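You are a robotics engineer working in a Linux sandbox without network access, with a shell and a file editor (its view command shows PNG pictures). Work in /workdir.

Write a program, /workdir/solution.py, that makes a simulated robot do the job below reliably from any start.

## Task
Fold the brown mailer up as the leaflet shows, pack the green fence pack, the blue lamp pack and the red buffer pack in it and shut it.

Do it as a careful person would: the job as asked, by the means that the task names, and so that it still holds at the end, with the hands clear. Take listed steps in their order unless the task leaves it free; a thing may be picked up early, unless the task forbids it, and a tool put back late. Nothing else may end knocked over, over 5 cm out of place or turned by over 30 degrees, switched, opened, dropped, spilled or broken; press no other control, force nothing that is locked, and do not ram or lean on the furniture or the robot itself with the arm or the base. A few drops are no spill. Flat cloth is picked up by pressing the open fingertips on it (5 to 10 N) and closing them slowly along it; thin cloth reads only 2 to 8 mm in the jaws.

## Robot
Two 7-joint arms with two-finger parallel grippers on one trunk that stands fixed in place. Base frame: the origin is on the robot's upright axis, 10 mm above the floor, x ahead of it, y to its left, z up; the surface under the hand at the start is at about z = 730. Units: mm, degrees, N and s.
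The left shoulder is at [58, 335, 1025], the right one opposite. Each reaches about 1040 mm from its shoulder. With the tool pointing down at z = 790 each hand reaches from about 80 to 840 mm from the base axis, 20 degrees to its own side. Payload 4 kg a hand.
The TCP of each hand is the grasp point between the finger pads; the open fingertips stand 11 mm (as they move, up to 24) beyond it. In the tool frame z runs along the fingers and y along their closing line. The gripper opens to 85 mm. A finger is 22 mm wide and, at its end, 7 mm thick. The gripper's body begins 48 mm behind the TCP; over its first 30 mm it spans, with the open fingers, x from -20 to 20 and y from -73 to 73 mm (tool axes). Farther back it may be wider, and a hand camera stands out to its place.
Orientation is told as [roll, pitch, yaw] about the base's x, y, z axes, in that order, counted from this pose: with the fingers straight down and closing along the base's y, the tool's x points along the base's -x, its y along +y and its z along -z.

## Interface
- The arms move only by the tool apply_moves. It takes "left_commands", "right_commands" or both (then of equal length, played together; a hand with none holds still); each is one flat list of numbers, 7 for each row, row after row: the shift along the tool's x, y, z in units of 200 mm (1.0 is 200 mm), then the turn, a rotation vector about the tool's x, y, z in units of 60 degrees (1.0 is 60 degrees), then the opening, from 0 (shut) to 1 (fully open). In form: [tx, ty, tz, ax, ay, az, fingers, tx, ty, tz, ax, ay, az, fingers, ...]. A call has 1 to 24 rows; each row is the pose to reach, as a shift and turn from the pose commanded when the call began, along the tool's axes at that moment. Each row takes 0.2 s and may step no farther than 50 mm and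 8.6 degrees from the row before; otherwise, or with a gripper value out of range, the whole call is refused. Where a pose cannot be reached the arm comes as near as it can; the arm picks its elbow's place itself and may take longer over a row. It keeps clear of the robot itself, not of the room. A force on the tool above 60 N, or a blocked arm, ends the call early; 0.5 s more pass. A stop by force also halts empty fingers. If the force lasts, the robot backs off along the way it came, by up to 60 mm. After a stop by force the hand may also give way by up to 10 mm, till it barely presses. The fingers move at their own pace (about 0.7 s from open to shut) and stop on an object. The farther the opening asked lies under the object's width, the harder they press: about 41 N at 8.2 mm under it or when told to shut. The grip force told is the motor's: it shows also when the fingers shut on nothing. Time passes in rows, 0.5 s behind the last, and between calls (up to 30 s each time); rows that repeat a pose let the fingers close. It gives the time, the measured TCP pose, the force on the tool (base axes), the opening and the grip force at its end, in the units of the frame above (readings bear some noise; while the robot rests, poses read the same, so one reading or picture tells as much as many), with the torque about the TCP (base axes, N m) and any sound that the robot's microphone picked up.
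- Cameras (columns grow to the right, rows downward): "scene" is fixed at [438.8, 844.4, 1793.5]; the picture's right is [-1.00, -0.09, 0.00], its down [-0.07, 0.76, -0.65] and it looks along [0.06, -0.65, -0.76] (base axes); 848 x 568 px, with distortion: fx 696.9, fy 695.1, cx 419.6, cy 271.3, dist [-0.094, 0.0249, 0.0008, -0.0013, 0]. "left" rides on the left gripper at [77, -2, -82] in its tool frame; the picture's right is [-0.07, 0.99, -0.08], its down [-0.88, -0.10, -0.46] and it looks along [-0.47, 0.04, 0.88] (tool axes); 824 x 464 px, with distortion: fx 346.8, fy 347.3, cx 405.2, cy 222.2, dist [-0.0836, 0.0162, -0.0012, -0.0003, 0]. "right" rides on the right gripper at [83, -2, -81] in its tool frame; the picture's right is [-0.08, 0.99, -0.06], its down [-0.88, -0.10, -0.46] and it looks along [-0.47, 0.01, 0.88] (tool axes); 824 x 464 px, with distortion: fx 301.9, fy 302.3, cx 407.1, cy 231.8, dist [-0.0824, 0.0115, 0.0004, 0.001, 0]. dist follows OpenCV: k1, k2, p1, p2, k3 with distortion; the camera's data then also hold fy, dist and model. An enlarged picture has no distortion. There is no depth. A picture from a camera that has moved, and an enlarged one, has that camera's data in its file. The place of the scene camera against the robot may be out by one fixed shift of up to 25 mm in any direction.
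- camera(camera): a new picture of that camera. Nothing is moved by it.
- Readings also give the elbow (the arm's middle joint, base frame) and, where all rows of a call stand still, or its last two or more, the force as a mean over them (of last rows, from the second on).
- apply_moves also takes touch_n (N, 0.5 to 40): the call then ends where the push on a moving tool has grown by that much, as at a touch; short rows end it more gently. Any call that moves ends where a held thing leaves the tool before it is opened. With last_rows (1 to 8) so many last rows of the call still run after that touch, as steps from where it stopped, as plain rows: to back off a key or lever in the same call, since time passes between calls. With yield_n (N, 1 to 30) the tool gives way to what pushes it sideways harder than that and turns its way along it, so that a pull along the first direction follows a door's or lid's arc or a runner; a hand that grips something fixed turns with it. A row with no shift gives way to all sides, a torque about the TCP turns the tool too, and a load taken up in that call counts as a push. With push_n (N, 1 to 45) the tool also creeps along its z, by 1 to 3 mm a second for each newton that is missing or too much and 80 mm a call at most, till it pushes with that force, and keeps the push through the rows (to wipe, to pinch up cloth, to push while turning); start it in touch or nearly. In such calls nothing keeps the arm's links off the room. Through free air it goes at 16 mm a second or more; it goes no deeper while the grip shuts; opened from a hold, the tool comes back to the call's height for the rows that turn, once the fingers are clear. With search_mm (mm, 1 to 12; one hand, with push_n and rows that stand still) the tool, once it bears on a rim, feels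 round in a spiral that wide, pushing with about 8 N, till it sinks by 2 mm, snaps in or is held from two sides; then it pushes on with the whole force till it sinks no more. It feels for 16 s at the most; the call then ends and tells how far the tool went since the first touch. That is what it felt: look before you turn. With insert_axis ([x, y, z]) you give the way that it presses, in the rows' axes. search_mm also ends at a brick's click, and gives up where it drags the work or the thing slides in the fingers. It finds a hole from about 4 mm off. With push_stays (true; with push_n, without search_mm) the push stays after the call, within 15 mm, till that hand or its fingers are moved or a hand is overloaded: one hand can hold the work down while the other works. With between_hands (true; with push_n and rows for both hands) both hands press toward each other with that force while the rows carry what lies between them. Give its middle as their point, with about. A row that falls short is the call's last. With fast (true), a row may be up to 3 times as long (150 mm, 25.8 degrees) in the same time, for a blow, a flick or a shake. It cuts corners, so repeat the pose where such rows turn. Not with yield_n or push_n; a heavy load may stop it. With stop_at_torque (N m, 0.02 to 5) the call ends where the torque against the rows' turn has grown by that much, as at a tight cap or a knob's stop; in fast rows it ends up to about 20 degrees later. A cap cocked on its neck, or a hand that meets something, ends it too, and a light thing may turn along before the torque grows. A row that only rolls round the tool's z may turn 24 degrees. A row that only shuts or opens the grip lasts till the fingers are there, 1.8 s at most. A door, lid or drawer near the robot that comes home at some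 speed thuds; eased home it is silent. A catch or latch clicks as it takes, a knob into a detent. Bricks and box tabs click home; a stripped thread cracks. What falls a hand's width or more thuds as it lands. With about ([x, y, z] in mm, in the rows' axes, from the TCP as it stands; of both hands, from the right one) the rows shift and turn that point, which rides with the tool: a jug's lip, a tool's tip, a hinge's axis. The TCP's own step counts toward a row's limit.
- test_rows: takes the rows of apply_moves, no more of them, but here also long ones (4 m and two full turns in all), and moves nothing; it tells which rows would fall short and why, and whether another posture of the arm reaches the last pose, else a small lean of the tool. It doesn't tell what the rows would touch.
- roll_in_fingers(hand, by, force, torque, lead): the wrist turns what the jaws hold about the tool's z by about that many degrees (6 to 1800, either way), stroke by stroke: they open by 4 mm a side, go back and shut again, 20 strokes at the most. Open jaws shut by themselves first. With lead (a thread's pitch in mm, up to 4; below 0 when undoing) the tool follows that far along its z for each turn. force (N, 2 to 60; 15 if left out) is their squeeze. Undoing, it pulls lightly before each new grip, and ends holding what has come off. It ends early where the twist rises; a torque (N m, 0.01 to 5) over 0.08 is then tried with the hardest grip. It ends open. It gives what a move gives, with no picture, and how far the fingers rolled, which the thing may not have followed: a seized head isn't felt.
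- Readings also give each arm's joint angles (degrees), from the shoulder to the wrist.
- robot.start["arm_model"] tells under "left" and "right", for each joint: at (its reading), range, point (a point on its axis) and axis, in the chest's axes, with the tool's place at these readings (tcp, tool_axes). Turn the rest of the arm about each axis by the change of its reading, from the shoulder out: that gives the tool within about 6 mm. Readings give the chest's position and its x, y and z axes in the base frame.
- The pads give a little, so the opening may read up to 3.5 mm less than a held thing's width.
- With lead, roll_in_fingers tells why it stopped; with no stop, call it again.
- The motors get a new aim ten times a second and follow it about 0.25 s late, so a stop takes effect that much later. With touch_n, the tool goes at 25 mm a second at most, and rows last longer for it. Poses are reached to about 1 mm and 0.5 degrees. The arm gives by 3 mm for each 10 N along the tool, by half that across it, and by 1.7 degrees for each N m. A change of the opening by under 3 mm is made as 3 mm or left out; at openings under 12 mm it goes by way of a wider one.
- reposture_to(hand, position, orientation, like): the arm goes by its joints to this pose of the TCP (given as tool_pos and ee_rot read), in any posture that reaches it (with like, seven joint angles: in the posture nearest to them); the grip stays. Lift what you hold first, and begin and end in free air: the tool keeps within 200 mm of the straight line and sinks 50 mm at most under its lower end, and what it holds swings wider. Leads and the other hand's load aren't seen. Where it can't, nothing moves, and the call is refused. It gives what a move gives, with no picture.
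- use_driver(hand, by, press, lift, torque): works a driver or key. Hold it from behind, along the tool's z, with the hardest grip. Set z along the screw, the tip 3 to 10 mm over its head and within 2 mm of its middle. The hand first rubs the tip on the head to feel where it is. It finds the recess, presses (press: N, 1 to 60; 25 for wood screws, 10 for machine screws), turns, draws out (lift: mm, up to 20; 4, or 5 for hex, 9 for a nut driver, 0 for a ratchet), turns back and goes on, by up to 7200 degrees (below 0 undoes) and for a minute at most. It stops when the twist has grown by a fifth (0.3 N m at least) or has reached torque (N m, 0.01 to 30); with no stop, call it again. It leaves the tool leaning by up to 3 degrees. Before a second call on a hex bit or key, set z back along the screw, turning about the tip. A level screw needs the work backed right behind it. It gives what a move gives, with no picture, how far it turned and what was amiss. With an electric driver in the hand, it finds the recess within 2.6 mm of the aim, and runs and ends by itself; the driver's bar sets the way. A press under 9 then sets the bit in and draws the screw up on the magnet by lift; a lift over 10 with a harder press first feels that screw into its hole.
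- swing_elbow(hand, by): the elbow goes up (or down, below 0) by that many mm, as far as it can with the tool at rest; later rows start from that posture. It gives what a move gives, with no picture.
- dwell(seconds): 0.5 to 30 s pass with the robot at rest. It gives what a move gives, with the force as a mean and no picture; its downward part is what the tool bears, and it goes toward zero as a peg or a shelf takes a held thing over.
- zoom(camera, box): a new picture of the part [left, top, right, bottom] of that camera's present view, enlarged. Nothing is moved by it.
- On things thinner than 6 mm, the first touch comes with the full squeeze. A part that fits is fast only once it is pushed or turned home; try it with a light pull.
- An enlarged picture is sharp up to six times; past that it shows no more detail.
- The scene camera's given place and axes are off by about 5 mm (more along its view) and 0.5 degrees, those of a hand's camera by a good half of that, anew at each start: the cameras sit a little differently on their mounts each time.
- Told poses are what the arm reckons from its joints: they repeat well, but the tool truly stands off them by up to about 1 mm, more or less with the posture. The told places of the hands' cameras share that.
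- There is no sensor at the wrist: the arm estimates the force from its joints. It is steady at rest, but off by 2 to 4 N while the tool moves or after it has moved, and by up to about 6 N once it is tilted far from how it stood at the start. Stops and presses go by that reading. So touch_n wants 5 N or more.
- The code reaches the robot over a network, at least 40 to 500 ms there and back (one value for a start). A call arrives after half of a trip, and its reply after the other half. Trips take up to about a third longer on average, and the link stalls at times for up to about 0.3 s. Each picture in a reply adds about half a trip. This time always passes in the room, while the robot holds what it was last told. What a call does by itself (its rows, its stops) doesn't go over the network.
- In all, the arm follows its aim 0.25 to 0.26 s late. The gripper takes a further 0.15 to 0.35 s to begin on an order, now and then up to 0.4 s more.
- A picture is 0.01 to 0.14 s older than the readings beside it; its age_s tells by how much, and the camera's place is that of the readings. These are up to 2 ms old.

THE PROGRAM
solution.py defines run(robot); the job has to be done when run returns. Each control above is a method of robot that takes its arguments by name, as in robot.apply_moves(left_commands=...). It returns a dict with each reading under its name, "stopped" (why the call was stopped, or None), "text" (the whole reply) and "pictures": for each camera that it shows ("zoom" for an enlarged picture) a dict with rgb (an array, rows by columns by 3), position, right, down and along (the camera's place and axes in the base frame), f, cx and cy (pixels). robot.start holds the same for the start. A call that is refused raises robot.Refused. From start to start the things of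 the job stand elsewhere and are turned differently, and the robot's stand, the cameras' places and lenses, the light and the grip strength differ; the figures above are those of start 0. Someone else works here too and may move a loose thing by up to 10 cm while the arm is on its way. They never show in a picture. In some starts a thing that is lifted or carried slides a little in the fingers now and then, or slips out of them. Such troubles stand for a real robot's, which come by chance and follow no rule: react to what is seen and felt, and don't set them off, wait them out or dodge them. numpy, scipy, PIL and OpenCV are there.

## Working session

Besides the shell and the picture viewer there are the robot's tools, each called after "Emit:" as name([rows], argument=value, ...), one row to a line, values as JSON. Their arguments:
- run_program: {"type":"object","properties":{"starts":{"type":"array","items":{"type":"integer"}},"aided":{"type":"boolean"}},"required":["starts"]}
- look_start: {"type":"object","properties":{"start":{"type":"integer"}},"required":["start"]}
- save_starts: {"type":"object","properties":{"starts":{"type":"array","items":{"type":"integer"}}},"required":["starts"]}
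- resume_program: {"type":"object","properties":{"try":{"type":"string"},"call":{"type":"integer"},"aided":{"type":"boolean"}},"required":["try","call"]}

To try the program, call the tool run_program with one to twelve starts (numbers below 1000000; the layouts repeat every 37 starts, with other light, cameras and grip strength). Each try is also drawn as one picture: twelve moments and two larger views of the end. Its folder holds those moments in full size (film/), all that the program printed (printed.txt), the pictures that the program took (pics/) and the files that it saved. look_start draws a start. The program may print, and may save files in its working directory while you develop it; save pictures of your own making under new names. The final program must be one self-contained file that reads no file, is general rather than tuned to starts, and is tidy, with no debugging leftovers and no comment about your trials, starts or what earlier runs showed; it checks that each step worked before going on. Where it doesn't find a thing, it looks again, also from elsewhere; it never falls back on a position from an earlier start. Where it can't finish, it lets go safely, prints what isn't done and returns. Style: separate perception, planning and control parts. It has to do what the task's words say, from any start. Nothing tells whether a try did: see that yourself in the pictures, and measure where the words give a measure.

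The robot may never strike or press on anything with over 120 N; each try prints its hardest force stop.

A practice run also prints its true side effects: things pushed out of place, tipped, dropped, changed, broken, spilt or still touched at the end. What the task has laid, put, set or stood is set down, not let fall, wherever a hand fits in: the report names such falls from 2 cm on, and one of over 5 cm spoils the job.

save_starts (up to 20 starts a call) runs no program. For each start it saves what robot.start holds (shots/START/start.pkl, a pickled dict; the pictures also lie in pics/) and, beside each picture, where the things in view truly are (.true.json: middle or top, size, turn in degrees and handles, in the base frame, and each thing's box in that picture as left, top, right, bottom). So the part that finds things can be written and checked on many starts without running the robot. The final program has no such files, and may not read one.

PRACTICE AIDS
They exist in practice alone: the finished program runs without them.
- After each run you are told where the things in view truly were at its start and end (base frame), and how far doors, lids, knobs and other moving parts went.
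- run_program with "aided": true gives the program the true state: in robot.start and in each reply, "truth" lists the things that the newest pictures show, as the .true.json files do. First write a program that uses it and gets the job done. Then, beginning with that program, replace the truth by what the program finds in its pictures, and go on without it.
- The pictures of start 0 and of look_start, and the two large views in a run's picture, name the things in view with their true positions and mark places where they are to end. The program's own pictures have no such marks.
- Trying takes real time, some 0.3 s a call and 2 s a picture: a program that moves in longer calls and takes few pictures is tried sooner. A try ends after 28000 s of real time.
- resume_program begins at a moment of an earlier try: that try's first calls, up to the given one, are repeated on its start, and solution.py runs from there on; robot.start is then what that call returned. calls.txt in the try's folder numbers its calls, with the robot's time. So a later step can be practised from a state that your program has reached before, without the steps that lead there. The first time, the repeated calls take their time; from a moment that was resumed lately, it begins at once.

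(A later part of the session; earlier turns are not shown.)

```bash
cd /workdir && cat src/40_job*
```

```text
# ======================================================================================
# The job
# ======================================================================================

TRIES = 4


class Job:
    """Goes through the leaflet's steps; after each one it looks at the mailer, and repeats what did not work."""

    def __init__(self, robot):
        self.arms = Arms(robot)
        self.state = flat_mailer(x=480, y=0, z=738, yaw=SQUARE, L=212, W=129, H=73)
        self.table = None        # where the blank lay at first, and so where there is sure to be table
        self.locked, self.packed = [], []

    def steps(self):
        """Each step's name, what it does at an attempt, and the test that it is done."""
        def folded(least, *keys):
            return lambda: all(self.state[key] >= least for key in keys)

        yield "find the mailer", self.survey, lambda: self.table is not None
        yield "fold the front wall up", self.fold_front, folded(74, "front")
        yield "lift the back wall", self.raise_back, folded(22, "back")
        yield "fold the back wall up", self.fold_back, folded(74, "back")
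        yield "square the mailer up", self.square_up, None
        for k, side in HAND.items():
            yield f"fold the {side} ears in", partial(self.fold_ears, k), folded(70, *ear_keys(k))
        for k, side in HAND.items():
            yield f"lift the {side} wall", partial(self.raise_side, k), folded(28, f"{side} outer")
        yield "square the mailer up", self.square_up, None
        yield "lock one side wall", self.lock_side, lambda: len(self.locked) >= 1
        yield "lock the other side wall", self.lock_side, lambda: len(self.locked) == 2
        for colour in PACK_COLOURS:
            yield f"put the {colour} pack in", partial(self.put_in, colour), lambda c=colour: c in self.packed
        yield "fold the tuck flap", self.fold_tuck, folded(45, "tuck")
        for k, side in HAND.items():
            yield f"fold the {side} wing", partial(self.fold_wing, k), folded(84, f"{side} wing")
        yield "shut the lid", self.shut, folded(80, "lid")

    def look_from(self, number, hands=SIDES):
        self.arms.go_to({k: lookout(self.state, k, number) for k in hands})
        return [self.arms.view(k) for k in hands]

    def observe(self, *outcomes):
        """Bring the mailer's state up to date, looking again from elsewhere while the pictures do not bear it out."""
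        for numbers in ([0], [1, 0], [5, 0]):
            views = [view for number in numbers for view in self.look_from(number)]
            self.state = track(self.state, outcomes, views)
            if support(self.state, views) > 0.7:
                return views
        raise Trouble("the mailer does not look as it should")

    def carry_out(self, plan, widest=OPEN):
        """Play a plan; gives whether it ran to its end.  If not, the hands back off, opened no wider than told."""
        try:
            self.arms.play(plan)
        except Trouble as trouble:
            print(f"  interrupted: {trouble}")
            self.arms.withdraw(widest)
            return False
        return True

    def perform(self, plans, *outcomes):
        self.carry_out(self.arms.prepare(plans))
        self.observe(*outcomes)

    def survey(self, attempt):
        for k in SIDES:
            pose = lookout(self.state, k)
            self.arms.take_posture(k, pose, self.arms.models[k].best_posture([pose])[0])
        found = find_blank(self.state, self.look_from([0, 1, 5, 6][attempt]))
        if found:
            self.state = found
            views = [view for number in (1, 2, 3, 0) for view in self.look_from(number)]
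            self.state = measure_blank(found, views)
            if support(self.state, views) > 0.7:
                self.table = footprint(self.state)

    def fold_front(self, attempt):
        k = -lid_side(self.state)
        self.perform([plan_front(Site(self.state), hand, attempt) for hand in (k, -k)], {"front": 82})

    def raise_back(self, attempt):
        k = lid_side(self.state)
        plans = [plan_raise_back(Site(self.state), hand, swivel, attempt)
                 for swivel in (0, -15, 12, -30, 22, 32) for hand in (k, -k)]
        self.perform(plans, {"back": 45, "lid": 1, "left wing": 1, "right wing": 1})

    def fold_back(self, attempt):
        k = lid_side(self.state)
        self.perform([plan_overfold_back(Site(self.state), hand) for hand in (k, -k)], {"back": 81, "lid": 3})

    def square_up(self, attempt):
        can_be_taken = self.state["back"] > 60 and self.state["lid"] < 25
        if can_be_taken and handier_place(self.state, self.table, np.zeros((0, 2))):
            things = np.concatenate([clutter(view, self.state) for view in self.look_from(4)])
            self.observe()
            goal, k = handier_place(self.state, self.table, things), -lid_side(self.state)
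            if goal:
                self.perform([plan_slide(Site(self.state), hand, Site(goal)) for hand in (k, -k)],
                             {key: goal[key] for key in PLACE})

    def fold_ears(self, k, attempt):
        self.perform([plan_ears(Site(self.state), k)], dict.fromkeys(ear_keys(k), 88))

    def raise_side(self, k, attempt):
        self.perform([plan_raise_side(Site(self.state), k)], {f"{HAND[k]} outer": 42})

    def lock_side(self, attempt):
        # A wing that leans forward would catch the rising wall once the back wall is upright, so its side comes first.
        k = max(set(SIDES) - set(self.locked), key=lambda k: self.state[f"{HAND[k]} wing"] + self.state[f"{HAND[k]} inner"])
        for wall in WALLS:
            if self.state[wall] < 78:
                self.perform([plan_straighten(Site(self.state), -k, wall)], {wall: 82})
        locked, sprung = dict.fromkeys(side_keys(k), 90), dict(zip(side_keys(k), (50, 40, 60)))
        self.perform([plan_lock_side(Site(self.state), k)], {"front": 89, "back": 88, **locked},
                     {**sprung, **dict.fromkeys(ear_keys(-k) * (not self.locked), 88)})
        if "click" in self.arms.heard and self.state[f"{HAND[k]} outer"] > STANDS:
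            self.state.update(locked)
            self.locked.append(k)

    def locate(self, colour):
        """A pack on the table, and the hand on whose side it lies."""
        for number in (4, 5, 6, 1, 2):
            pack = find_pack(self.look_from(number), colour, self.state, 0.75)
            if pack:
                return (1 if pack.y < self.state["y"] else -1), pack
        raise Trouble(f"the {colour} pack is nowhere to be seen")

    def approach(self, k, colour, pack, height):
        """Bring a hand over a pack and follow it if it has been moved meanwhile."""
        for _ in range(3):
            self.arms.follow({k: [over_pack(Site(self.state), k, pack, height)]})
            close = find_pack([self.arms.view(k)], colour, self.state, 0.45)
            if not close:
                break
            if np.hypot(close.x - pack.x, close.y - pack.y) < 10 and abs(sin(close.yaw - pack.yaw)) < 0.15:
                return close if close.width > pack.width - 4 else pack
            pack = close
        raise Trouble(f"the {colour} pack is no longer where it was")

    def put_in(self, colour, attempt):
        k, pack = self.locate(colour)
        below = len(self.packed)
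        self.arms.prepare([plan_pack(Site(self.state), k, pack, below)])
        pack = self.approach(k, colour, pack, 115 + 30 * attempt)
        for _ in range(TRIES):
            set_down = self.carry_out(plan_pack(Site(self.state), k, pack, below), widest=pack.width + 3)
            pack = None if set_down else self.stranded(k, colour, pack)
            if not pack:
                break
        from_above = self.look_from(8, [k])
        self.observe()
        if lies_in_tray(Site(self.state), pack) if pack else in_tray(colour, self.state, from_above, below):
            self.packed.append(colour)

    def stranded(self, k, colour, pack):
        """Where a pack lies that has slipped from the hand in, on or next to the tray; None if it is not there."""
        views = [view for number in (9, 8, 7) for view in self.look_from(number, [k])]
        self.observe()
        pack = find_fallen_pack(views, colour, pack[5:], self.state)
        if not pack or beyond_wall(Site(self.state), pack) > self.state["H"] + 20:
            return None
        self.arms.go_to({k: lookout(self.state, k, 7)})
        return pack

    def fold_tuck(self, attempt):
        self.perform([plan_tuck(Site(self.state), k) for k in SIDES], {"lid": 0, "tuck": 60})

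    def fold_wing(self, k, attempt):
        self.perform([plan_wing(Site(self.state), k)], {f"{HAND[k]} wing": 92})

    def shut(self, attempt):
        if 15 < self.state["lid"] < TUCKED:
            self.fold_tuck(attempt)
        self.perform([plan_shut(Site(self.state), k, attempt) for k in SIDES], {"lid": 90, "tuck": 90}, {"lid": 55, "tuck": 55})


def run(robot):
    job = Job(robot)
    steps = list(job.steps())
    for number, (name, act, done) in enumerate(steps):
        print(name)
        for attempt in range(TRIES):
            try:
                if attempt:
                    job.square_up(attempt)
                act(attempt)
            except Trouble as trouble:
                print(f"  interrupted: {trouble}")
            if done is None or done():
                break
        else:
            print("Not done: " + ", ".join(step[0] for step in steps[number:]))
            return
    print("The mailer is folded, packed and shut.")
```

```bash
cd /workdir && sed -n 1,330p src/20_planning.py
```

```text
# ======================================================================================
# Planning
# ======================================================================================

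# One stretch of a plan.  paths: the poses that the hands go through together, by side.  pace: the
# longest step of a row.  wait: seconds to stay at the end.  holds: (side, least, most), the opening
# that a hand must then read.  touch: the force that ends it early.  anchors: whether the rest of the
# plan is shifted by as much as the hand ends off its last pose.  insists: whether the hand is urged
# on till it really is at the height of its last pose.
Move = namedtuple("Move", "paths pace wait holds touch anchors insists", defaults=(45, 0, None, None, False, False))

CREASE_SETS = 10      # seconds for which a fold is held, so that it springs back less
STANDS = 82           # a side wall whose tabs are loose springs back to well under this
PACK_GRIP = 5         # height of the fingertips over the underside of a pack that they hold
ON_WALL = 4           # a pack whose middle lies farther than this outside a side wall is down on the table
TUCKED = 66           # a lid stays farther shut than this only with its tuck flap behind the front wall


def facing(camera, fingers=-Z):
    """Tool axes with the fingers along one direction and the hand camera toward another."""
    z = unit(fingers)
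    x = unit(camera - z * (camera @ z))
    return np.stack([x, np.cross(z, x), z], 1)


def inward(k, tilt):
    """A hand that points in from its own side, tilt off the vertical, with its jaws along v."""
    return rot(V, k * tilt) @ facing(-k * U)


def sweep(start, end, step):
    return np.linspace(start, end, int(np.ceil(abs(end - start) / step)) + 1)


class Site:
    """A frame fixed to the mailer, in which fingertip places are turned into poses."""

    def __init__(self, state, origin=None, axes=None):
        self.state, self.L, self.W, self.H = state, state["L"], state["W"], state["H"]
        self.origin = np.array([state["x"], state["y"], state["z"]]) if origin is None else origin
        self.axes = rot(Z, state["yaw"]) if axes is None else axes

    def changed(self, **values):
        return Site({**self.state, **values})

    def turned(self, turn, about, lift=0.0):
        return Site(self.state, self.world(about - turn @ about) + lift * Z, self.axes @ turn)

    def world(self, points):
        return self.origin + np.asarray(points, float) @ self.axes.T

    def local(self, points):
        return (points - self.origin) @ self.axes

    def pose(self, tip, turn, gap=0.0, push=np.zeros(3)):
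        axes = self.axes @ turn
        return Pose(self.world(tip) - axes[:, 2] * tip_length(gap), axes, gap, self.axes @ push)

    def square(self):
        """The same place with the axes of a mailer that squarely faces the robot."""
        return Site(self.state, self.origin, rot(Z, SQUARE))

    def beside(self, k, turn, gap=0.0, v=-40):
        """A place outside the standing lid's reach, where a hand is free to turn."""
        return self.pose(self.local(self.square().world([k * (self.L / 2 + 125), v, 215])), turn, gap)


def backed(pose, distance, gap=None):
    """The pose drawn back along its fingers, bearing on nothing."""
    return Pose(pose.p - distance * pose.R[:, 2], pose.R, pose.gap if gap is None else gap)


def raised(pose, height, gap=None):
    """The pose lifted, bearing on nothing."""
    return Pose(pose.p + height * Z, pose.R, pose.gap if gap is None else gap)


def lookout(state, k, number=0):
    """A pose from which a hand sees the mailer (0 to 3), the table beside it (4 to 6) or the tray from above (7 to 9).

    Each step begins and ends at number 0.
    """
    camera, turn = [([k * 260, 10, 370], inward(k, 60)),
                    ([k * 230, -90, 400], rot(U, 15) @ inward(k, 50)),
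                    ([k * 150, 130, 330], rot(U, 5) @ facing(V)),
                    ([k * 130, 40, 290], inward(k, 35)),
                    ([k * 370, -20, 380], inward(k, 28)),
                    ([k * 300, 50, 430], inward(k, 35)),
                    ([k * 460, -40, 400], inward(k, 35)),
                    ([k * 160, -35, 300], inward(k, 20)),
                    ([k * 50, -35, 300], inward(k, 20)),
                    ([k * -50, -35, 300], inward(k, 15))][number]
    square = Site(state).square()
    return Pose(square.world(camera) - square.axes @ turn @ CAMERA, square.axes @ turn, OPEN)


def lid_side(state):
    """The side of the robot toward which the lid lies."""
    return 1 if cos(state["yaw"]) < 0 else -1


def press(k, pose):
    """Come down on a spot and bear on it with the pose's push."""
    return [Move({k: [raised(pose, 12)]}), Move({k: [raised(pose, 0), pose]}, pace=4)]


def let_up(k, pose):
    return [Move({k: [raised(pose, 0), raised(pose, 4)]}, pace=4), Move({k: [raised(pose, 25)]})]


def pinch(k, pose, gap, least, most, anchors=False):
    """Bring the open jaws down astride an upright piece of card and shut them on it."""
    return [Move({k: [backed(pose, 0, gap)]}, pace=20),
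            Move({k: [raised(pose, 0)]}, holds=(k, least, most), anchors=anchors)]


def let_go(k, pose, gap, distance):
    return [Move({k: [raised(pose, 0)]}, pace=4), Move({k: [raised(pose, 0, gap)]}),
            Move({k: [backed(pose, distance, gap)]}, pace=25)]


def flap_hold(m, k):
    """Both fingertips on a flat side wall, with the hand leaning out of the lid's way."""
    askew = m.state["yaw"] - SQUARE
    tip = [k * (m.L / 2 + m.H - 10 + 40 * abs(sin(askew))), 0, CARD + 11 * sin(50)]
    return m.pose(tip, rot(Z, -askew) @ inward(k, 50), OPEN, -25 * Z)


def front_grip(m, k, u=0.0):
    angle, radius = m.state["front"], m.H - 38
    return m.pose([u, -m.W / 2 - radius * cos(angle), 1.5 + radius * sin(angle)], rot(U, 90 - angle) @ inward(k, 0))


def take_front(m, k, u=0.0):
    grip = front_grip(m, k, u)
    return [Move({k: [m.beside(k, inward(k, 20), 40, -90), backed(grip, 70, 40)]})] + pinch(k, grip, 40, 1.5, 5)


def leave_front(m, k, u=0.0):
    return let_go(k, front_grip(m, k, u), 40, 70) + [Move({k: [m.beside(k, inward(k, 20), 40, -90)]})]


def wall_grip(m, k):
    """The jaws astride a finished side wall, holding the tray down."""
    return m.pose([k * (m.L / 2 - 3.5), -25, m.H - 32], rot(U, 22) @ facing(-V), 0, -15 * Z)


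def take_wall(m, k):
    grip = wall_grip(m, k)
    return ([Move({k: [m.beside(k, rot(U, 22) @ facing(-V), 30), backed(grip, 70, 30)]})]
            + pinch(k, grip, 30, 6, 14) + [Move({k: [grip]}, pace=4)])


def leave_wall(m, k):
    return let_go(k, wall_grip(m, k), 30, 70) + [Move({k: [m.beside(k, rot(U, 22) @ facing(-V), 30)]})]


def bear_on_wall(m, k):
    """Hold the tray down from outside by a side wall's top, out of the lid's way; and the way to let go."""
    tilt = rot(V, k * 50)
    hold = m.pose(np.array([k * (m.L / 2 - 2), 10, m.H + CARD]) + tilt @ U * k * 15, tilt @ facing(-V), 30, -25 * Z)
    aside = m.beside(k, tilt @ facing(-V), 30)
    return [Move({k: [aside, backed(raised(hold, 12), 40)]})] + press(k, hold), let_up(k, hold) + [Move({k: [aside]})]


def lift_front_edge(m, k, attempt):
    """Bear on the front wall's cut edge with the back of the shut fingers and carry it up by friction."""
    u, down = [(30, 3), (55, 0), (10, 4), (45, 2)][attempt % 4]
    start = m.state["front"] if m.state["front"] > 4 else 0

    def at(angle, out=0, z=0, push=(0, 0, 0)):
        radius = m.H + out
        return m.pose([k * u, -m.W / 2 - 6.5 - radius * cos(angle), radius * sin(angle) + z - min(start, 2)],
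                      inward(k, 0), 0, rot(U, -angle) @ push)

    plan = [Move({k: [at(start, 14, 25)]})]
    if not start:
        plan = [Move({k: [at(0, -18, 12)]}), Move({k: [at(0, -18, CARD, -15 * Z)]}, pace=2, touch=6, anchors=True),
                Move({k: [at(0, -18, 8), at(0, 6, 8)]}, pace=8)]
    meet = [at(start, out, push=-down * Z) for out in (5, 3, 1)] + [at(start, push=17 * V - down * Z)]
    angles = [start + more for more in (0, 2, 5, 9, 14)] + list(sweep(start + 20, 90, 7))
    up = [at(angle, push=(0, 17, 7 * min(1, (angle - start) / 19))) for angle in angles]
    return plan + [Move({k: meet}, pace=3, anchors=True), Move({k: up}, wait=3),
                   Move({k: [at(83), at(76, 2), at(72, 6), at(72, 20)]}, pace=8), Move({k: [at(40, 30)]})]


def plan_front(m, k, attempt):
    """Raise the front wall and push it far past upright, so that it springs back to about upright."""
    def at(angle, out=0):
        radius, drop = np.interp(angle, [60, 90], [m.H, m.H - 12]), np.interp(angle, [60, 90], [12, 0])
        clear = np.interp(angle, [90, 120], [14, 7]) + out
        return m.pose([k * 58, -m.W / 2 - radius * cos(angle) - clear, 2.5 + radius * sin(angle) - drop], inward(k, 0))

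    hold = m.pose([-k * 16, m.W / 2 - 20, 5.5], rot(U, -13) @ facing(V), OPEN, -38 * Z)
    aside = {-k: [m.beside(-k, facing(V), OPEN, 40)], k: [m.beside(k, inward(k, 20), 0, -70)]}
    return ([Move(aside), Move({-k: [raised(hold, 100)], k: [raised(at(35, 12), 60)]})] + press(-k, hold)
            + (lift_front_edge(m, k, attempt) if m.state["front"] < 42 else [])
            + [Move({k: [at(35, 12)] + [at(angle) for angle in sweep(35, 146, 10)]}, wait=CREASE_SETS),
               Move({k: [at(angle) for angle in sweep(135, 70, 13)] + [raised(at(70, 10), 60)]})]
            + let_up(-k, hold) + [Move({-k: [raised(hold, 110)]}), Move(aside)])


def plan_raise_back(m, k, swivel, attempt):
    """Tilt the blank by its front wall, lay a wing of the lid on the other hand and let that hand lift it."""
    def under_wing(angle, out=0):
        # The fingers lie flat and reach far in, since a wing that is lifted by its edge folds instead of the wall.
        radius, turn = m.H + 0.6 * m.W, rot(Z, -k * np.interp(angle, [25, 72], [swivel, min(swivel, -10)]))
        edge = [k * (m.L / 2 - WING_INSET + m.H - WING_SHORT), m.W / 2 + radius * cos(angle), radius * sin(angle) - 11]
        return m.pose(edge + turn @ [k * (out - 46), 13 * sin(angle), 0], turn @ inward(k, 75))

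    tilted = m.turned(rot(V, -k * (17 + attempt)), -k * U * (m.L / 2 + 2 * m.H))
    held, grip = (-k, 1.5, 5), front_grip(m, -k)
    hold = m.pose([0, 5, CARD + 1], rot(U, 7) @ inward(-k, 0), 14, -25 * Z)
    above = backed(hold, m.H + 25)
    return (take_front(m, -k)
            + [Move({-k: [front_grip(tilted, -k)]}, pace=10, holds=held),
               Move({k: [raised(under_wing(21, 65), 90), under_wing(21, 50)]}, holds=held),
               Move({k: [under_wing(21)]}, pace=15, holds=held), Move({-k: [grip]}, pace=10)]
            + let_go(-k, grip, 40, 60) + [Move({-k: [above]})] + press(-k, hold)
            + [Move({k: [under_wing(angle) for angle in sweep(25, 95, 7)]}, wait=CREASE_SETS),
               Move({k: [under_wing(angle) for angle in sweep(88, 33, 9)] + [under_wing(33, 65), raised(under_wing(33, 100), 120)]})]
            + let_up(-k, hold) + [Move({-k: [above, m.beside(-k, inward(-k, 20), 40)]})])


def behind_lid(m, k, angle, radius=None, u=None, tilt=50, lean=None):
    """The shut fingers behind the back wall's plane; by default just inside the tuck flap's side edge."""
    radius = m.H + m.W + 11 - 0.2 * angle if radius is None else radius
    u = m.L / 2 - 35 - 0.1 * angle if u is None else u
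    lean = np.interp(angle, [15, 60], [22, 0]) if lean is None else lean
    tip = [k * u, m.W / 2 - 1.5 + radius * cos(angle) + 12 * sin(angle), max(13, 1.5 + radius * sin(angle) - 12 * cos(angle))]
    return m.pose(tip, rot(U, lean) @ rot(V, k * tilt) @ facing(V))


def plan_overfold_back(m, k):
    """Lift the lid past upright, slide down behind the back wall and push that far over."""
    hold, start, low = flap_hold(m, -k), min(m.state["back"] - 18, 50), m.H - 7
    approach = [m.beside(k, rot(V, k * 50) @ facing(V), 0, 120), raised(behind_lid(m, k, start, u=m.L / 2 + 50), 70),
                behind_lid(m, k, start, u=m.L / 2 + 10)]
    way = ([behind_lid(m, k, angle) for angle in sweep(start, 100, 10)]
           + [behind_lid(m, k, 103, low + 120, 50, 45, -15), behind_lid(m, k, 106, low + 70, 40, 30, -15),
              behind_lid(m, k, 110, low, 20, 15, -12)])
    over = [behind_lid(m, k, angle, low, 20, 15, -5) for angle in (120, 130, 139, 147)]
    back = over[-2::-1] + way[:-5:-1] + [behind_lid(m, k, angle) for angle in (90, 80, 70)]
    return (press(-k, hold) + [Move({k: approach + way + over}, wait=CREASE_SETS),
                               Move({k: back + [behind_lid(m, k, 70, u=m.L / 2 + 125)]})]
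            + let_up(-k, hold))


def plan_slide(m, k, goal):
    """Slide the mailer over the table by its front wall."""
    return (take_front(m, k)
            + [Move({k: [raised(front_grip(Site(state), k), 2) for state in slide_states(m.state, goal.state)]},
                    pace=10, holds=(k, 1.5, 5))]
            + leave_front(goal, k))


def slide_states(state, goal):
    """The places on the way, on which the shift leads and the turn follows."""
    return [{**state, **{key: state[key] + part * (goal[key] - state[key]) for key, part in
                         (("x", min(1, 2 * share)), ("y", min(1, 3 * share)), ("yaw", share))}}
            for share in np.linspace(0, 1, 13)]


def room_around(state, things):
    """How far the nearest of these points lies from the floor panel and the low parts of the side walls."""
    u, v = ((things - [state["x"], state["y"]]) @ rot(Z, state["yaw"])[:2, :2]).T
    left, right = (2 * state["H"] + 8 if state[f"{side} outer"] < 25 else 50 for side in HAND.values())
    beyond = np.maximum(u - right, -u - left) - state["L"] / 2
    return np.maximum(beyond, np.abs(v) - state["W"] / 2 - 5).min(initial=100)


def footprint(state):
    """The convex outline of the mailer as seen from above."""
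    return cv2.convexHull(np.concatenate([outline[:, :2] for outline, _ in posed_panels(state).values()]).astype(np.float32))


def handier_place(state, table, things):
    """A place square before the robot, within the known table, to which the way is free; None if it gains little."""
    def awkward(one):
        return 3 * abs(one["yaw"] - SQUARE) + max(abs(one["x"] - 495) - 15, 0) + 0.6 * max(abs(one["y"]) - 30, 0)

    def cost(one):
        return awkward(one) + 0.1 * np.hypot(one["x"] - state["x"], one["y"] - state["y"])

    def free(one):
        floor = posed_panels(one)["floor"][0][:, :2].tolist()
        return room_around(one, things) >= needed and all(cv2.pointPolygonTest(table, at, True) > -15 for at in floor)

    needed = min(10, room_around(state, things) - 2)
    places = [{**state, "x": state["x"] + x, "y": state["y"] + y, "yaw": yaw} for x in range(-80, 121, 20)
              for y in range(-120, 121, 20) for yaw in sweep(SQUARE, state["yaw"], 8)]
    places = sorted((place for place in places if awkward(place) < awkward(state) - 20), key=cost)
    return next((place for place in places if all(map(free, slide_states(state, place)[:0:-1]))), None)


def plan_ears(m, k):
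    """Start each ear of a side with the shut fingers, then drive the open jaws between both as a wedge."""
    def root(wall, z):
        return WALLS[wall] * (m.W / 2 + (z + 7) / np.tan(np.radians(m.state[wall])))

    # Beside the blank the fingers keep above the packs; the wedge goes in low, where it spreads the walls least.
    hold, turn, high, low = flap_hold(m, -k), inward(k, 58), 33, 18
    crease, outside = m.L / 2 - EAR_INSET, m.L / 2 + m.W / 2 + 12
    plan = press(-k, hold)
    for wall, s in WALLS.items():
        if m.state[f"{HAND[k]} {wall} ear"] < 45:
            tips = [[k * (crease + 40 * cos(angle) + 12 * sin(angle)), root(wall, high) + s * (12 * cos(angle) - 40 * sin(angle)), high]
                    for angle in sweep(-12, 118, 13)]
            tips = [[k * outside, tips[0][1], high]] + tips + [[k * outside, tips[-1][1], high]]
            plan += [Move({k: [m.pose(tips[0], turn)]}), Move({k: [m.pose(tip, turn) for tip in tips]}, pace=20)]
    middle, half = (root("back", low) + root("front", low)) / 2, (root("back", low) - root("front", low)) / 2
    radius = m.W / 2 - EAR_SHORT - 11
    gap = 2 * (half - 14.2 - radius * sin(152))
    wedge = [m.pose([k * u, middle, low], turn, width) for u, width in
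             ((outside, gap + 12), (crease + 8, gap + 12), (crease - 5, gap), (crease + radius * cos(152), gap))]
    return (plan + [Move({k: wedge[:1] * 3}), Move({k: wedge[1:]}, pace=8, wait=CREASE_SETS),
                    Move({k: [wedge[0]._replace(gap=gap)]}, pace=15)] + let_up(-k, hold))


def under_side(m, k, angle, v, turn, out=0):
    radius = 2 * m.H - 14
    return m.pose([k * (m.L / 2 + radius * cos(angle) + 9 * sin(angle) + out), v, 1.5 + radius * sin(angle) - 9 * cos(angle)], turn)


def plan_raise_side(m, k):
    """Tilt the mailer by its front wall, so that the other hand gets under a side wall and lifts it."""
    u, held = -k * 35, (-k, 1.5, 5)
    far_flap_flat = m.state[f"{HAND[-k]} outer"] < 10
    tilted = m.turned(rot(V, -k * 9), -k * U * m.L / 2, 13 if far_flap_flat else 8)
    entry = np.degrees(np.arcsin(41 / (2 * m.H - 14)))   # the fingers come in higher than the packs on the table
```

```bash
cd /workdir && sed -n 330,660p src/20_planning.py
```

```text
    entry = np.degrees(np.arcsin(41 / (2 * m.H - 14)))   # the fingers come in higher than the packs on the table

    def at(angle, out=0):
        return under_side(m, k, angle, -m.W / 2 + 28, inward(k, 58), out)

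    return (take_front(m, -k, u)
            + [Move({-k: [front_grip(tilted, -k, u)]}, pace=8, holds=held),
               Move({k: [raised(at(entry, 58), 50), at(entry, 53)]}, holds=held),
               Move({k: [at(entry), at(14)]}, pace=20, holds=held),
               Move({-k: [front_grip(m.changed(front=89), -k, u)]}, pace=8),
               Move({k: [at(angle) for angle in sweep(20, 85, 8)]}, wait=4),
               Move({k: [at(angle) for angle in sweep(75, 35, 13)] + [at(35, 70)]})]
            + leave_front(m.changed(front=83), -k, u))


def to_ears(m, k, grip):
    return [raised(m.beside(k, facing(-V), 24), 20), backed(grip, 150, 24), backed(grip, m.H, 24)]


def plan_straighten(m, k, wall):
    """Take an end wall that has sagged outward by one of its ears, and stand it up again."""
    s = WALLS[wall]

    def at(angle, push=0):
        site = m.turned(rot(U, s * (angle - 90)), s * V * m.W / 2 + Z * CARD / 2)
        return site.pose([k * (m.L / 2 - EAR_INSET), s * 22 + 4, 20], rot(U, 14 * (s > 0)) @ facing(-V), 0, -push * Z)

    start = m.state[wall]
    return ([Move({k: to_ears(m, k, at(start))})] + pinch(k, at(start), 24, 1.5, 5)
            + [Move({k: [at(angle, 4) for angle in sweep(start, 92, 4)]}, wait=6), Move({k: [at(88), at(85), at(83)]})]
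            + let_go(k, at(82), 24, m.H) + [Move({k: to_ears(m, k, at(82))[1::-1]})])


def hold_by_ears(m, k):
    """How to pinch the ends of both ears of a side, to draw them down, which stands both walls up, and to let go."""
    length = m.W / 2 - EAR_SHORT
    # A wall that is drawn past upright catches the top of the side wall.
    drop = 1.05 * length * cos(min(max(m.state["front"] + 1, m.state["back"]) + 0.5, 90))
    z = max(8, m.H - 72) + drop
    ends = [s * (m.W / 2 - (length - (z + 8) * cos(m.state[wall])) / sin(m.state[wall])) for wall, s in WALLS.items()]
    grip = m.pose([k * (m.L / 2 - EAR_INSET), np.mean(ends) + 1, z], rot(U, 6) @ facing(-V))
    gap = np.clip(8 + 2 * length * max(abs(cos(m.state[key])) for key in ear_keys(k)), 18, 46)
    return ([Move({k: to_ears(m, k, grip)})] + pinch(k, grip, gap, 1.5, 5, anchors=True),
            [Move({k: [raised(grip, -drop)]}, pace=3, insists=True)],
            let_go(k, raised(grip, -drop), 18, m.H) + [Move({k: to_ears(m, k, grip)[1::-1]})])


def plan_lock_side(m, k):
    """Stand a side wall up, roll its inner half over the ears and squeeze it till its tabs are in the floor."""
    side, turn, v, edge = HAND[k], rot(U, 5) @ facing(-V), -10, m.L / 2 - 4

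    def roll(angle, site=m, tilt=0):
        axes = rot(V, k * np.interp(angle, [0, 60], [15, tilt]))
        finger = np.array([k * (edge - 47 * sin(angle) + 7 * cos(angle)), v, m.H + 47 * cos(angle) + 5 * sin(angle)])
        return site.pose(finger + axes @ U * k * 31.5, axes @ turn, 56)

    def lift(angle, out=0):
        return under_side(m, k, angle, v, rot(V, k * np.interp(angle, [40, 90], [50, 15])) @ turn, out)

    def astride(z, gap, lean=5, rock=0):
        tip = [k * (m.L / 2 + 1 - max(gap, 10) / 2), 72 * sin(lean) - 18 * cos(lean) - 4, z]
        return m.pose(tip, rot(V, k * rock) @ rot(U, lean) @ facing(-V), gap)

    start, low = m.state[f"{side} outer"] - 15, max(12, m.H - 63)
    aside = raised(m.beside(k, rot(V, k * 40) @ turn), 20)
    other_stands = m.state[f"{HAND[-k]} outer"] > STANDS
    take, erect, leave = (take_wall(m, -k), [], leave_wall(m, -k)) if other_stands else hold_by_ears(m, -k)
    if m.state[f"{side} outer"] > STANDS:
        fold = erect + [Move({k: [aside, backed(roll(135), 70), roll(135)]})]
    else:
        if m.state[f"{side} top"] + m.state[f"{side} inner"] < 45:
            stand, rolled = [lift(start, 50)] + [lift(angle) for angle in sweep(start, 90, 10)], 0
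        else:
            stand = [roll(85, m.turned(rot(V, k * (90 - angle)), k * U * m.L / 2), 25) for angle in sweep(start + 5, 90, 8)]
            stand, rolled = [backed(stand[0], 50)] + stand, 110
        fold = ([Move({k: [aside] + stand}, wait=3)] + erect
                + [Move({k: [roll(angle) for angle in sweep(rolled, 135, 15)]}, wait=6)])

    # The tabs drag on the floor, so the hard squeeze comes low down and rocks, which lets the inner wall ride up.
    squeeze = [astride(low, gap) for gap in (40, 25, 0, 0)] + [astride(low, 0, rock=rock) for rock in (4, 8, 8, 4, 0) * 2]
    # Then the hand leans so far that its palm can press the wall home before the fingertips meet the floor.
    lean = np.interp(m.H, [66, 81], [32, 10])
    palm_down = m.H - 74 * cos(lean) + 16 * sin(lean)
    seat = [astride(palm_down + 6 - 6 * share, 10, lean)._replace(push=-30 * share * Z) for share in np.linspace(0, 1, 8)]
    return (take + fold + [Move({k: squeeze}, pace=10, wait=2), Move({k: [astride(low, 10)] * 2}), Move({k: seat}, wait=5)]
            + let_go(k, seat[-1], 22, m.H + 5) + [Move({k: [m.beside(k, turn)]})] + leave)


def beyond_wall(m, pack):
    """How far outside the nearer side wall a pack's middle lies."""
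    return abs(m.local(np.array(pack[:3]))[0]) - m.L / 2


def lies_in_tray(m, pack):
    """Whether a pack is inside the walls and leaves room for the lid, its wings and its tuck flap."""
    middle, extent = m.local(np.array(pack[:3])), np.abs(m.axes.T @ pack_axes(pack)) @ pack[5:] / 2
    return all(np.abs(middle) + extent < [m.L / 2 - WING_INSET, m.W / 2 - CARD, m.H - CARD])


def gap_in_tray(m, z, least):
    """An opening a little wider than the least that will do, as far as the walls leave the knuckles room."""
    return np.clip(m.W - 66 if z < m.H - 40 else OPEN, least, least + 5)


def lean_in_tray(m, tip, gap):
    """The lean at which the knuckles keep best clear of the lid and the front wall."""
    def intrusion(lean):
        knuckles = [(s, tip + rot(U, lean) @ [0, s * across, behind])
                    for across, behind in ((gap / 2 + 31.5, 46), (70, 97)) for s in SIDES]
        return max(0, *(s * v - m.W / 2 + (8 if z > m.H + 40 else 3) for s, (_, v, z) in knuckles if s > 0 or z < m.H + 4))

    return min(range(-10, 31), key=lambda lean: intrusion(lean) + 0.1 * abs(lean))


def pack_grip(m, k, pack):
    """For a grip across a pack: the fingertips' place, the hand's axes and the tilt at which it holds the pack level."""
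    along = rot(Z, pack.yaw) @ U
    sense = np.sign(along @ [0.5, k, 0])
    along, slope = sense * along @ m.axes, (sense * pack.pitch + 90) % 180 - 90
    tip, beyond = m.local(np.array(pack[:3])) + (PACK_GRIP - pack.height / 2) * Z, beyond_wall(m, pack)
    if beyond > ON_WALL:
        # Next to the mailer the hand tilts outward, so that it passes the wing.
        tilt = np.clip(slope, 25 if beyond < m.H + 20 else 0, 45)
        return tip, rot(np.cross(along, Z), tilt) @ facing(along), tilt - slope
    # The fingers come down inside the side wall, also where the pack lies right across its top.
    tip -= max(0, beyond + 23) * (np.sign(tip[0]) * U + sin(min(abs(slope), 30)) * Z)
    lean = lean_in_tray(m, tip, gap_in_tray(m, tip[2], pack.width + 6))
    return tip - pack.width / 2 * abs(sin(lean)) * Z, rot(U, lean) @ facing(along), (60 - slope) % 180 - 60


def over_pack(m, k, pack, height):
    tip, turn, _ = pack_grip(m, k, pack)
    return m.pose(tip + height * Z, turn, OPEN)


def plan_pack(m, k, pack, below):
    """Take a pack by its long sides and set it down in the middle of the tray, on those below it."""
    tip, turn, level = pack_grip(m, k, pack)
    gap, held = pack.width - 5, (k, pack.width - 12, pack.width + 6)
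    tilt, hang = np.clip(level, 0, 35), pack.length / 2 * abs(sin(level - np.clip(level, 0, 35)))
    high, rest = m.H + 32 + hang, CARD + below * PACK_HEIGHT + PACK_GRIP + hang
    low, uneven = max(m.H - 10, rest + 22), pack.width * abs(turn[2, 1])

    def at_pack(short, opening):
        return m.pose(tip - short * turn[:, 2], turn, opening)

    def tray(u, z, opening=gap, lean=0):
        # On its way in and out the hand keeps off the open lid, so that its knuckles pass the wing.
        return m.pose([k * (u - tilt / 3), -0.75 * lean, z], rot(U, lean) @ inward(k, tilt), opening)

    if beyond_wall(m, pack) > ON_WALL:
        wide = pack.width + 13
        arrive = [Move({k: [at_pack(80, wide), at_pack(30, wide)]}, pace=25)]
        carry = [raised(at_pack(0, gap), high - tip[2]), tray(m.L / 2 + 85, high, lean=11), tray(0, high, lean=11)]
    else:
        wide, clear = gap_in_tray(m, tip[2], pack.width + 6), 17 + uneven + 0.35 * abs(level)
        arrive = [Move({k: [m.pose([tip[0], tip[1] - 15, m.H + 50], rot(U, 8) @ turn, 25)]}, pace=25),
                  Move({k: [at_pack(clear, 25)]}, pace=5, touch=8), Move({k: [at_pack(clear, wide)] * 4})]
        carry = [raised(at_pack(0, gap), 25 + 10 * below), tray(0, max(low, tip[2] + 25))]
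    loose = gap_in_tray(m, rest, pack.width + 3)
    down = [tray(0, z) for z in (*sweep(low - 4, rest + 14, 5), *sweep(rest + 12, CARD - 4, 2))]
    return arrive + [Move({k: [at_pack(6 + uneven, wide)]}, pace=5, touch=8),
                     Move({k: [at_pack(0, wide)]}, pace=3, touch=6, anchors=True),
                     Move({k: [at_pack(1, gap)]}, holds=held),
                     Move({k: [raised(at_pack(0, gap), 25)]}, pace=8, holds=held), Move({k: carry}, pace=25, holds=held),
                     Move({k: [tray(0, low)]}, pace=5, touch=8, holds=held), Move({k: down}, touch=6, anchors=True, holds=held),
                     Move({k: [raised(down[-1], 0, loose)]}), Move({k: [raised(down[-1], 20, loose)]}, pace=8),
                     Move({k: [raised(down[-1], m.H, 20), tray(0, high, 20, 11), tray(m.L / 2 + 100, high + 30, 20, 11)]}, pace=25)]


def lid_site(m):
    """The mailer's frame leant over so that the open lid stands upright in it."""
    back = m.turned(rot(U, m.state["back"] - 90), V * m.W / 2)
    return back.turned(rot(U, m.state["lid"]), V * m.W / 2 + Z * m.H)


def plan_tuck(m, k):
    """Take the tuck flap from the side and roll it over; it is left springy, so that it holds the lid shut.

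    A lid that hangs half shut is first stood up again by it.
    """
    crease = np.array([k * (m.L / 2 - 38), m.W / 2, m.H + m.W - LID_SHORT + 1.5])

    def at(lid, tuck):
        along = rot(U, tuck) @ Z
        return lid_site(m.changed(lid=lid)).pose(crease + along * (m.H - 35), facing(-along, -k * U - 0.35 * along))

    lid, tuck = m.state["lid"], m.state["tuck"]
    upright, (take, leave) = (-8, bear_on_wall(m, -k)) if lid > 15 else (lid, (take_wall(m, -k), leave_wall(m, -k)))
    aside = raised(m.beside(k, facing(V, -k * U - 0.5 * Z), 50, 30), 60)
    roll = [at(angle, tuck) for angle in sweep(lid, upright, 5)] + [at(upright, angle) for angle in sweep(tuck, 105, 7)]
    return (take + [Move({k: [aside, backed(at(lid, tuck), 100, 50)]})] + pinch(k, at(lid, tuck), 50, 1.5, 5)
            + [Move({k: roll}, wait=5), Move({k: [at(upright, angle) for angle in sweep(105, 60, 7.5)]})]
            + let_go(k, at(upright, 60), 40, 100) + [Move({k: [aside]})] + leave)


def plan_wing(m, k):
    """Roll a wing in with one finger and squeeze it against the lid, with the other finger behind that."""
    lid, turn, radius, z = lid_site(m), inward(k, 80), m.H - 22, m.H + 0.53 * m.W
    crease, face = m.L / 2 - WING_INSET, m.W / 2 + 1.5

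    def at(angle, out=0, behind=0):
        gap = np.interp(angle, [90, 135], [radius + 17, 0.71 * radius + 8])
        finger = face - radius * sin(angle) + 7 * cos(angle) + behind
        return lid.pose([k * (crease + radius * cos(angle) + 5 * sin(angle) + out), finger + gap / 2 + 3.5, z], turn, gap)

    start = np.clip(m.state[f"{HAND[k]} wing"] - 10, 0, 80)
    behind, gap = 22 * max(0, 1 - start / 45), radius * sin(23) + 3.1
    squeeze = lid.pose([k * (crease - radius * cos(23)), face + 1.5 - gap / 2, z], turn, gap)
    return (take_wall(m, -k)
            + [Move({k: [at(start, 70, behind), at(start, 0, behind)] + [at(angle) for angle in sweep(start, 135, 15)]}),
               Move({k: [squeeze] * 3}, wait=CREASE_SETS),
               Move({k: [at(angle) for angle in (135, 135, 120, 105, 90)] + [at(90, 110)]})]
            + leave_wall(m, -k))


def plan_shut(m, k, attempt):
    """With the jaws astride lid and tuck flap, bend the flap in, lead it behind the front wall and press the lid down."""
    hinge, deep = np.array([0, m.W / 2 + 1, m.H + 1.5]), m.W - LID_SHORT

    def astride(lid, tuck, lever, lean, slack=0):
        up, back, jaws = rot(U, lid) @ Z, rot(U, lid) @ V, rot(U, lean) @ V
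        front = hinge + deep * up + rot(U, lid + tuck) @ [0, 1.5, lever]
        gap = (1.5 + (hinge - front) @ back) / (jaws @ back) + slack
        pose = m.pose(front + jaws * gap / 2, rot(U, lean) @ inward(k, 0), gap, (3 * V - 4 * Z) * (slack == 0))
        return pose, (front + jaws * gap - hinge) @ up

    flap = m.H - TUCK_SHORT
    bent = 105 + np.degrees(np.arcsin(flap / deep / 2)) + 4 * attempt
    entry = next(lid for lid in range(30, 90) if deep * cos(lid) + flap * cos(lid + bent) < 0)
    stages = [(2, 85, 25, 0, 10), (15, 95, 28, 0, 8), (30, 106, 34, 5, 2), (entry - 12, bent, flap - 25, 10),
              (entry + 3, bent, flap - 25, 12), (75, 106, 25, 15)]
    reach = astride(*stages[-1])[1]

    def on_lid(lid, force=0):
        return m.pose(hinge + rot(U, lid) @ [0, 1.5, reach] - V * 40, inward(k, 0), 80, -force * Z)

    lid = m.state["back"] + m.state["lid"] - 90
    if lid < TUCKED:
        first = astride(lid, m.state["tuck"], 25, 0, 14)[0]
        over = m.pose([k * (m.L / 2 + 90), 40, m.H + m.W + 85], inward(k, 20), first.gap)
        tuck_in = ([Move({k: [over, raised(first, 65), raised(first, 15)]})]
                   + [Move({k: [astride(*stage)[0]]}, pace=8) for stage in stages])
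    else:
        tuck_in = [Move({k: [raised(on_lid(TUCKED), 30)]})]
    take, leave = bear_on_wall(m, -k)
    return (take + tuck_in
            + [Move({k: [on_lid(77)] * 3}, pace=6),
               Move({k: [on_lid(81), on_lid(85), on_lid(90), on_lid(90, 12)]}, pace=5, wait=CREASE_SETS),
               Move({k: [raised(on_lid(90), 50), m.beside(k, inward(k, 30), 80)]})]
            + leave)


class ArmModel:
    """One arm's kinematics: which posture suits a path, and how far the arm gives under a push."""

    def __init__(self, start, k):
        model, chest = start["arm_model"][HAND[k]], np.array(start["chest axes"]).T
        self.k, self.zero, self.limits = k, np.array(model["at"], float), np.array(model["range"], float)
        self.points = np.array(model["point"]) @ chest.T + start["chest position"]
        self.axes = np.array([unit(axis) for axis in model["axis"]]) @ chest.T
        self.tool = Pose(chest @ model["tcp"] + start["chest position"], chest @ np.array(model["tool_axes"]).T, 0)

    def forward(self, joints):
        """The tool's pose and each joint's point and axis."""
        turn, shift, points, axes = np.eye(3), np.zeros(3), [], []
        for point, axis, change in zip(self.points, self.axes, joints - self.zero):
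            points.append(turn @ point + shift)
            axes.append(turn @ axis)
            turn = turn @ rot(axis, change)
            shift = points[-1] - turn @ point
        return Pose(turn @ self.tool.p + shift, turn @ self.tool.R, 0), np.array(points), np.array(axes)

    def solve(self, joints, pose, rounds, free=np.ones(7)):
        """The joints that reach the pose by the least motion, what is left to go (mm) and the elbow's place."""
        for _ in range(rounds):
            tool, points, axes = self.forward(joints)
            error = np.r_[(pose.p - tool.p) / 1000, np.radians(turn_of(pose.R @ tool.R.T))]
            slopes = np.c_[np.cross(axes, tool.p - points) / 1000, axes].T * free
            step = np.degrees(slopes.T @ np.linalg.solve(slopes @ slopes.T + 1e-4 * np.eye(6), error))
            joints = joints + step * min(1, 20 / (np.abs(step).max() + 1e-9))
        return joints, 1000 * np.linalg.norm(error[:3]), points[3]

    def margin(self, joints, rows):
        """The least room, in about degrees, that joints and elbow keep while the arm follows the rows."""
        least = 25.0
        for pose in rows:
            joints, miss, elbow = self.solve(joints, pose, 3)
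            least = min(least, *(joints - self.limits[:, 0]), *(self.limits[:, 1] - joints), 26 - 10 * miss,
                        (-self.k * elbow[1] - 80) / 5, (elbow[2] - 950) / 8)
        return least

    def give(self, joints, push):
        """How far past a thing the hand must be sent to bear on it with this push."""
        tool, points, axes = self.forward(joints)
        fingers = tool.R[:, 2]
        levers = np.cross(axes, tool.p + 20 * fingers - points)
        return (1.17e-6 * levers.T @ levers + 0.155 * np.eye(3) + 0.145 * np.outer(fingers, fingers)) @ push

    def best_posture(self, poses):
        """The joints to start these poses with, and their margin."""
        rows, options = fill_rows({0: poses[0]}, {0: poses}, 60, 15)[0], []
        for swing in (-50, -30, -70, -10, -90):
            seed = np.array([0.6 * swing, 50, swing, 85, 0, 70, 86], float)
            joints = self.solve(seed, poses[0], 20, free=np.arange(7) != 2)[0]
            options.append((joints, self.margin(joints, rows)))
            if options[-1][1] >= 20:
                break
        return max(options, key=lambda option: option[1])


def fill_rows(current, paths, pace, turn):
    """Evenly spaced poses, equally many for each hand, from the current poses through the paths."""
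    rows = {k: [] for k in paths}
    for index in range(max(map(len, paths.values()))):
        goal = {k: path[min(index, len(path) - 1)] for k, path in paths.items()}
        turns = {k: turn_of(current[k].R.T @ goal[k].R) for k in paths}
        count = max(1, *(int(np.ceil(max(np.linalg.norm(goal[k].p - current[k].p) / pace, np.linalg.norm(turns[k]) / turn)))
                         for k in paths))
        for k in paths:
            rows[k] += [Pose(current[k].p + share * (goal[k].p - current[k].p), current[k].R @ rot(turns[k], share), goal[k].gap)
                        for share in np.arange(1, count + 1) / count]
        current = goal
    return rows


def poses_of(plan, k):
    return [pose for move in plan for pose in move.paths.get(k, [])]
```

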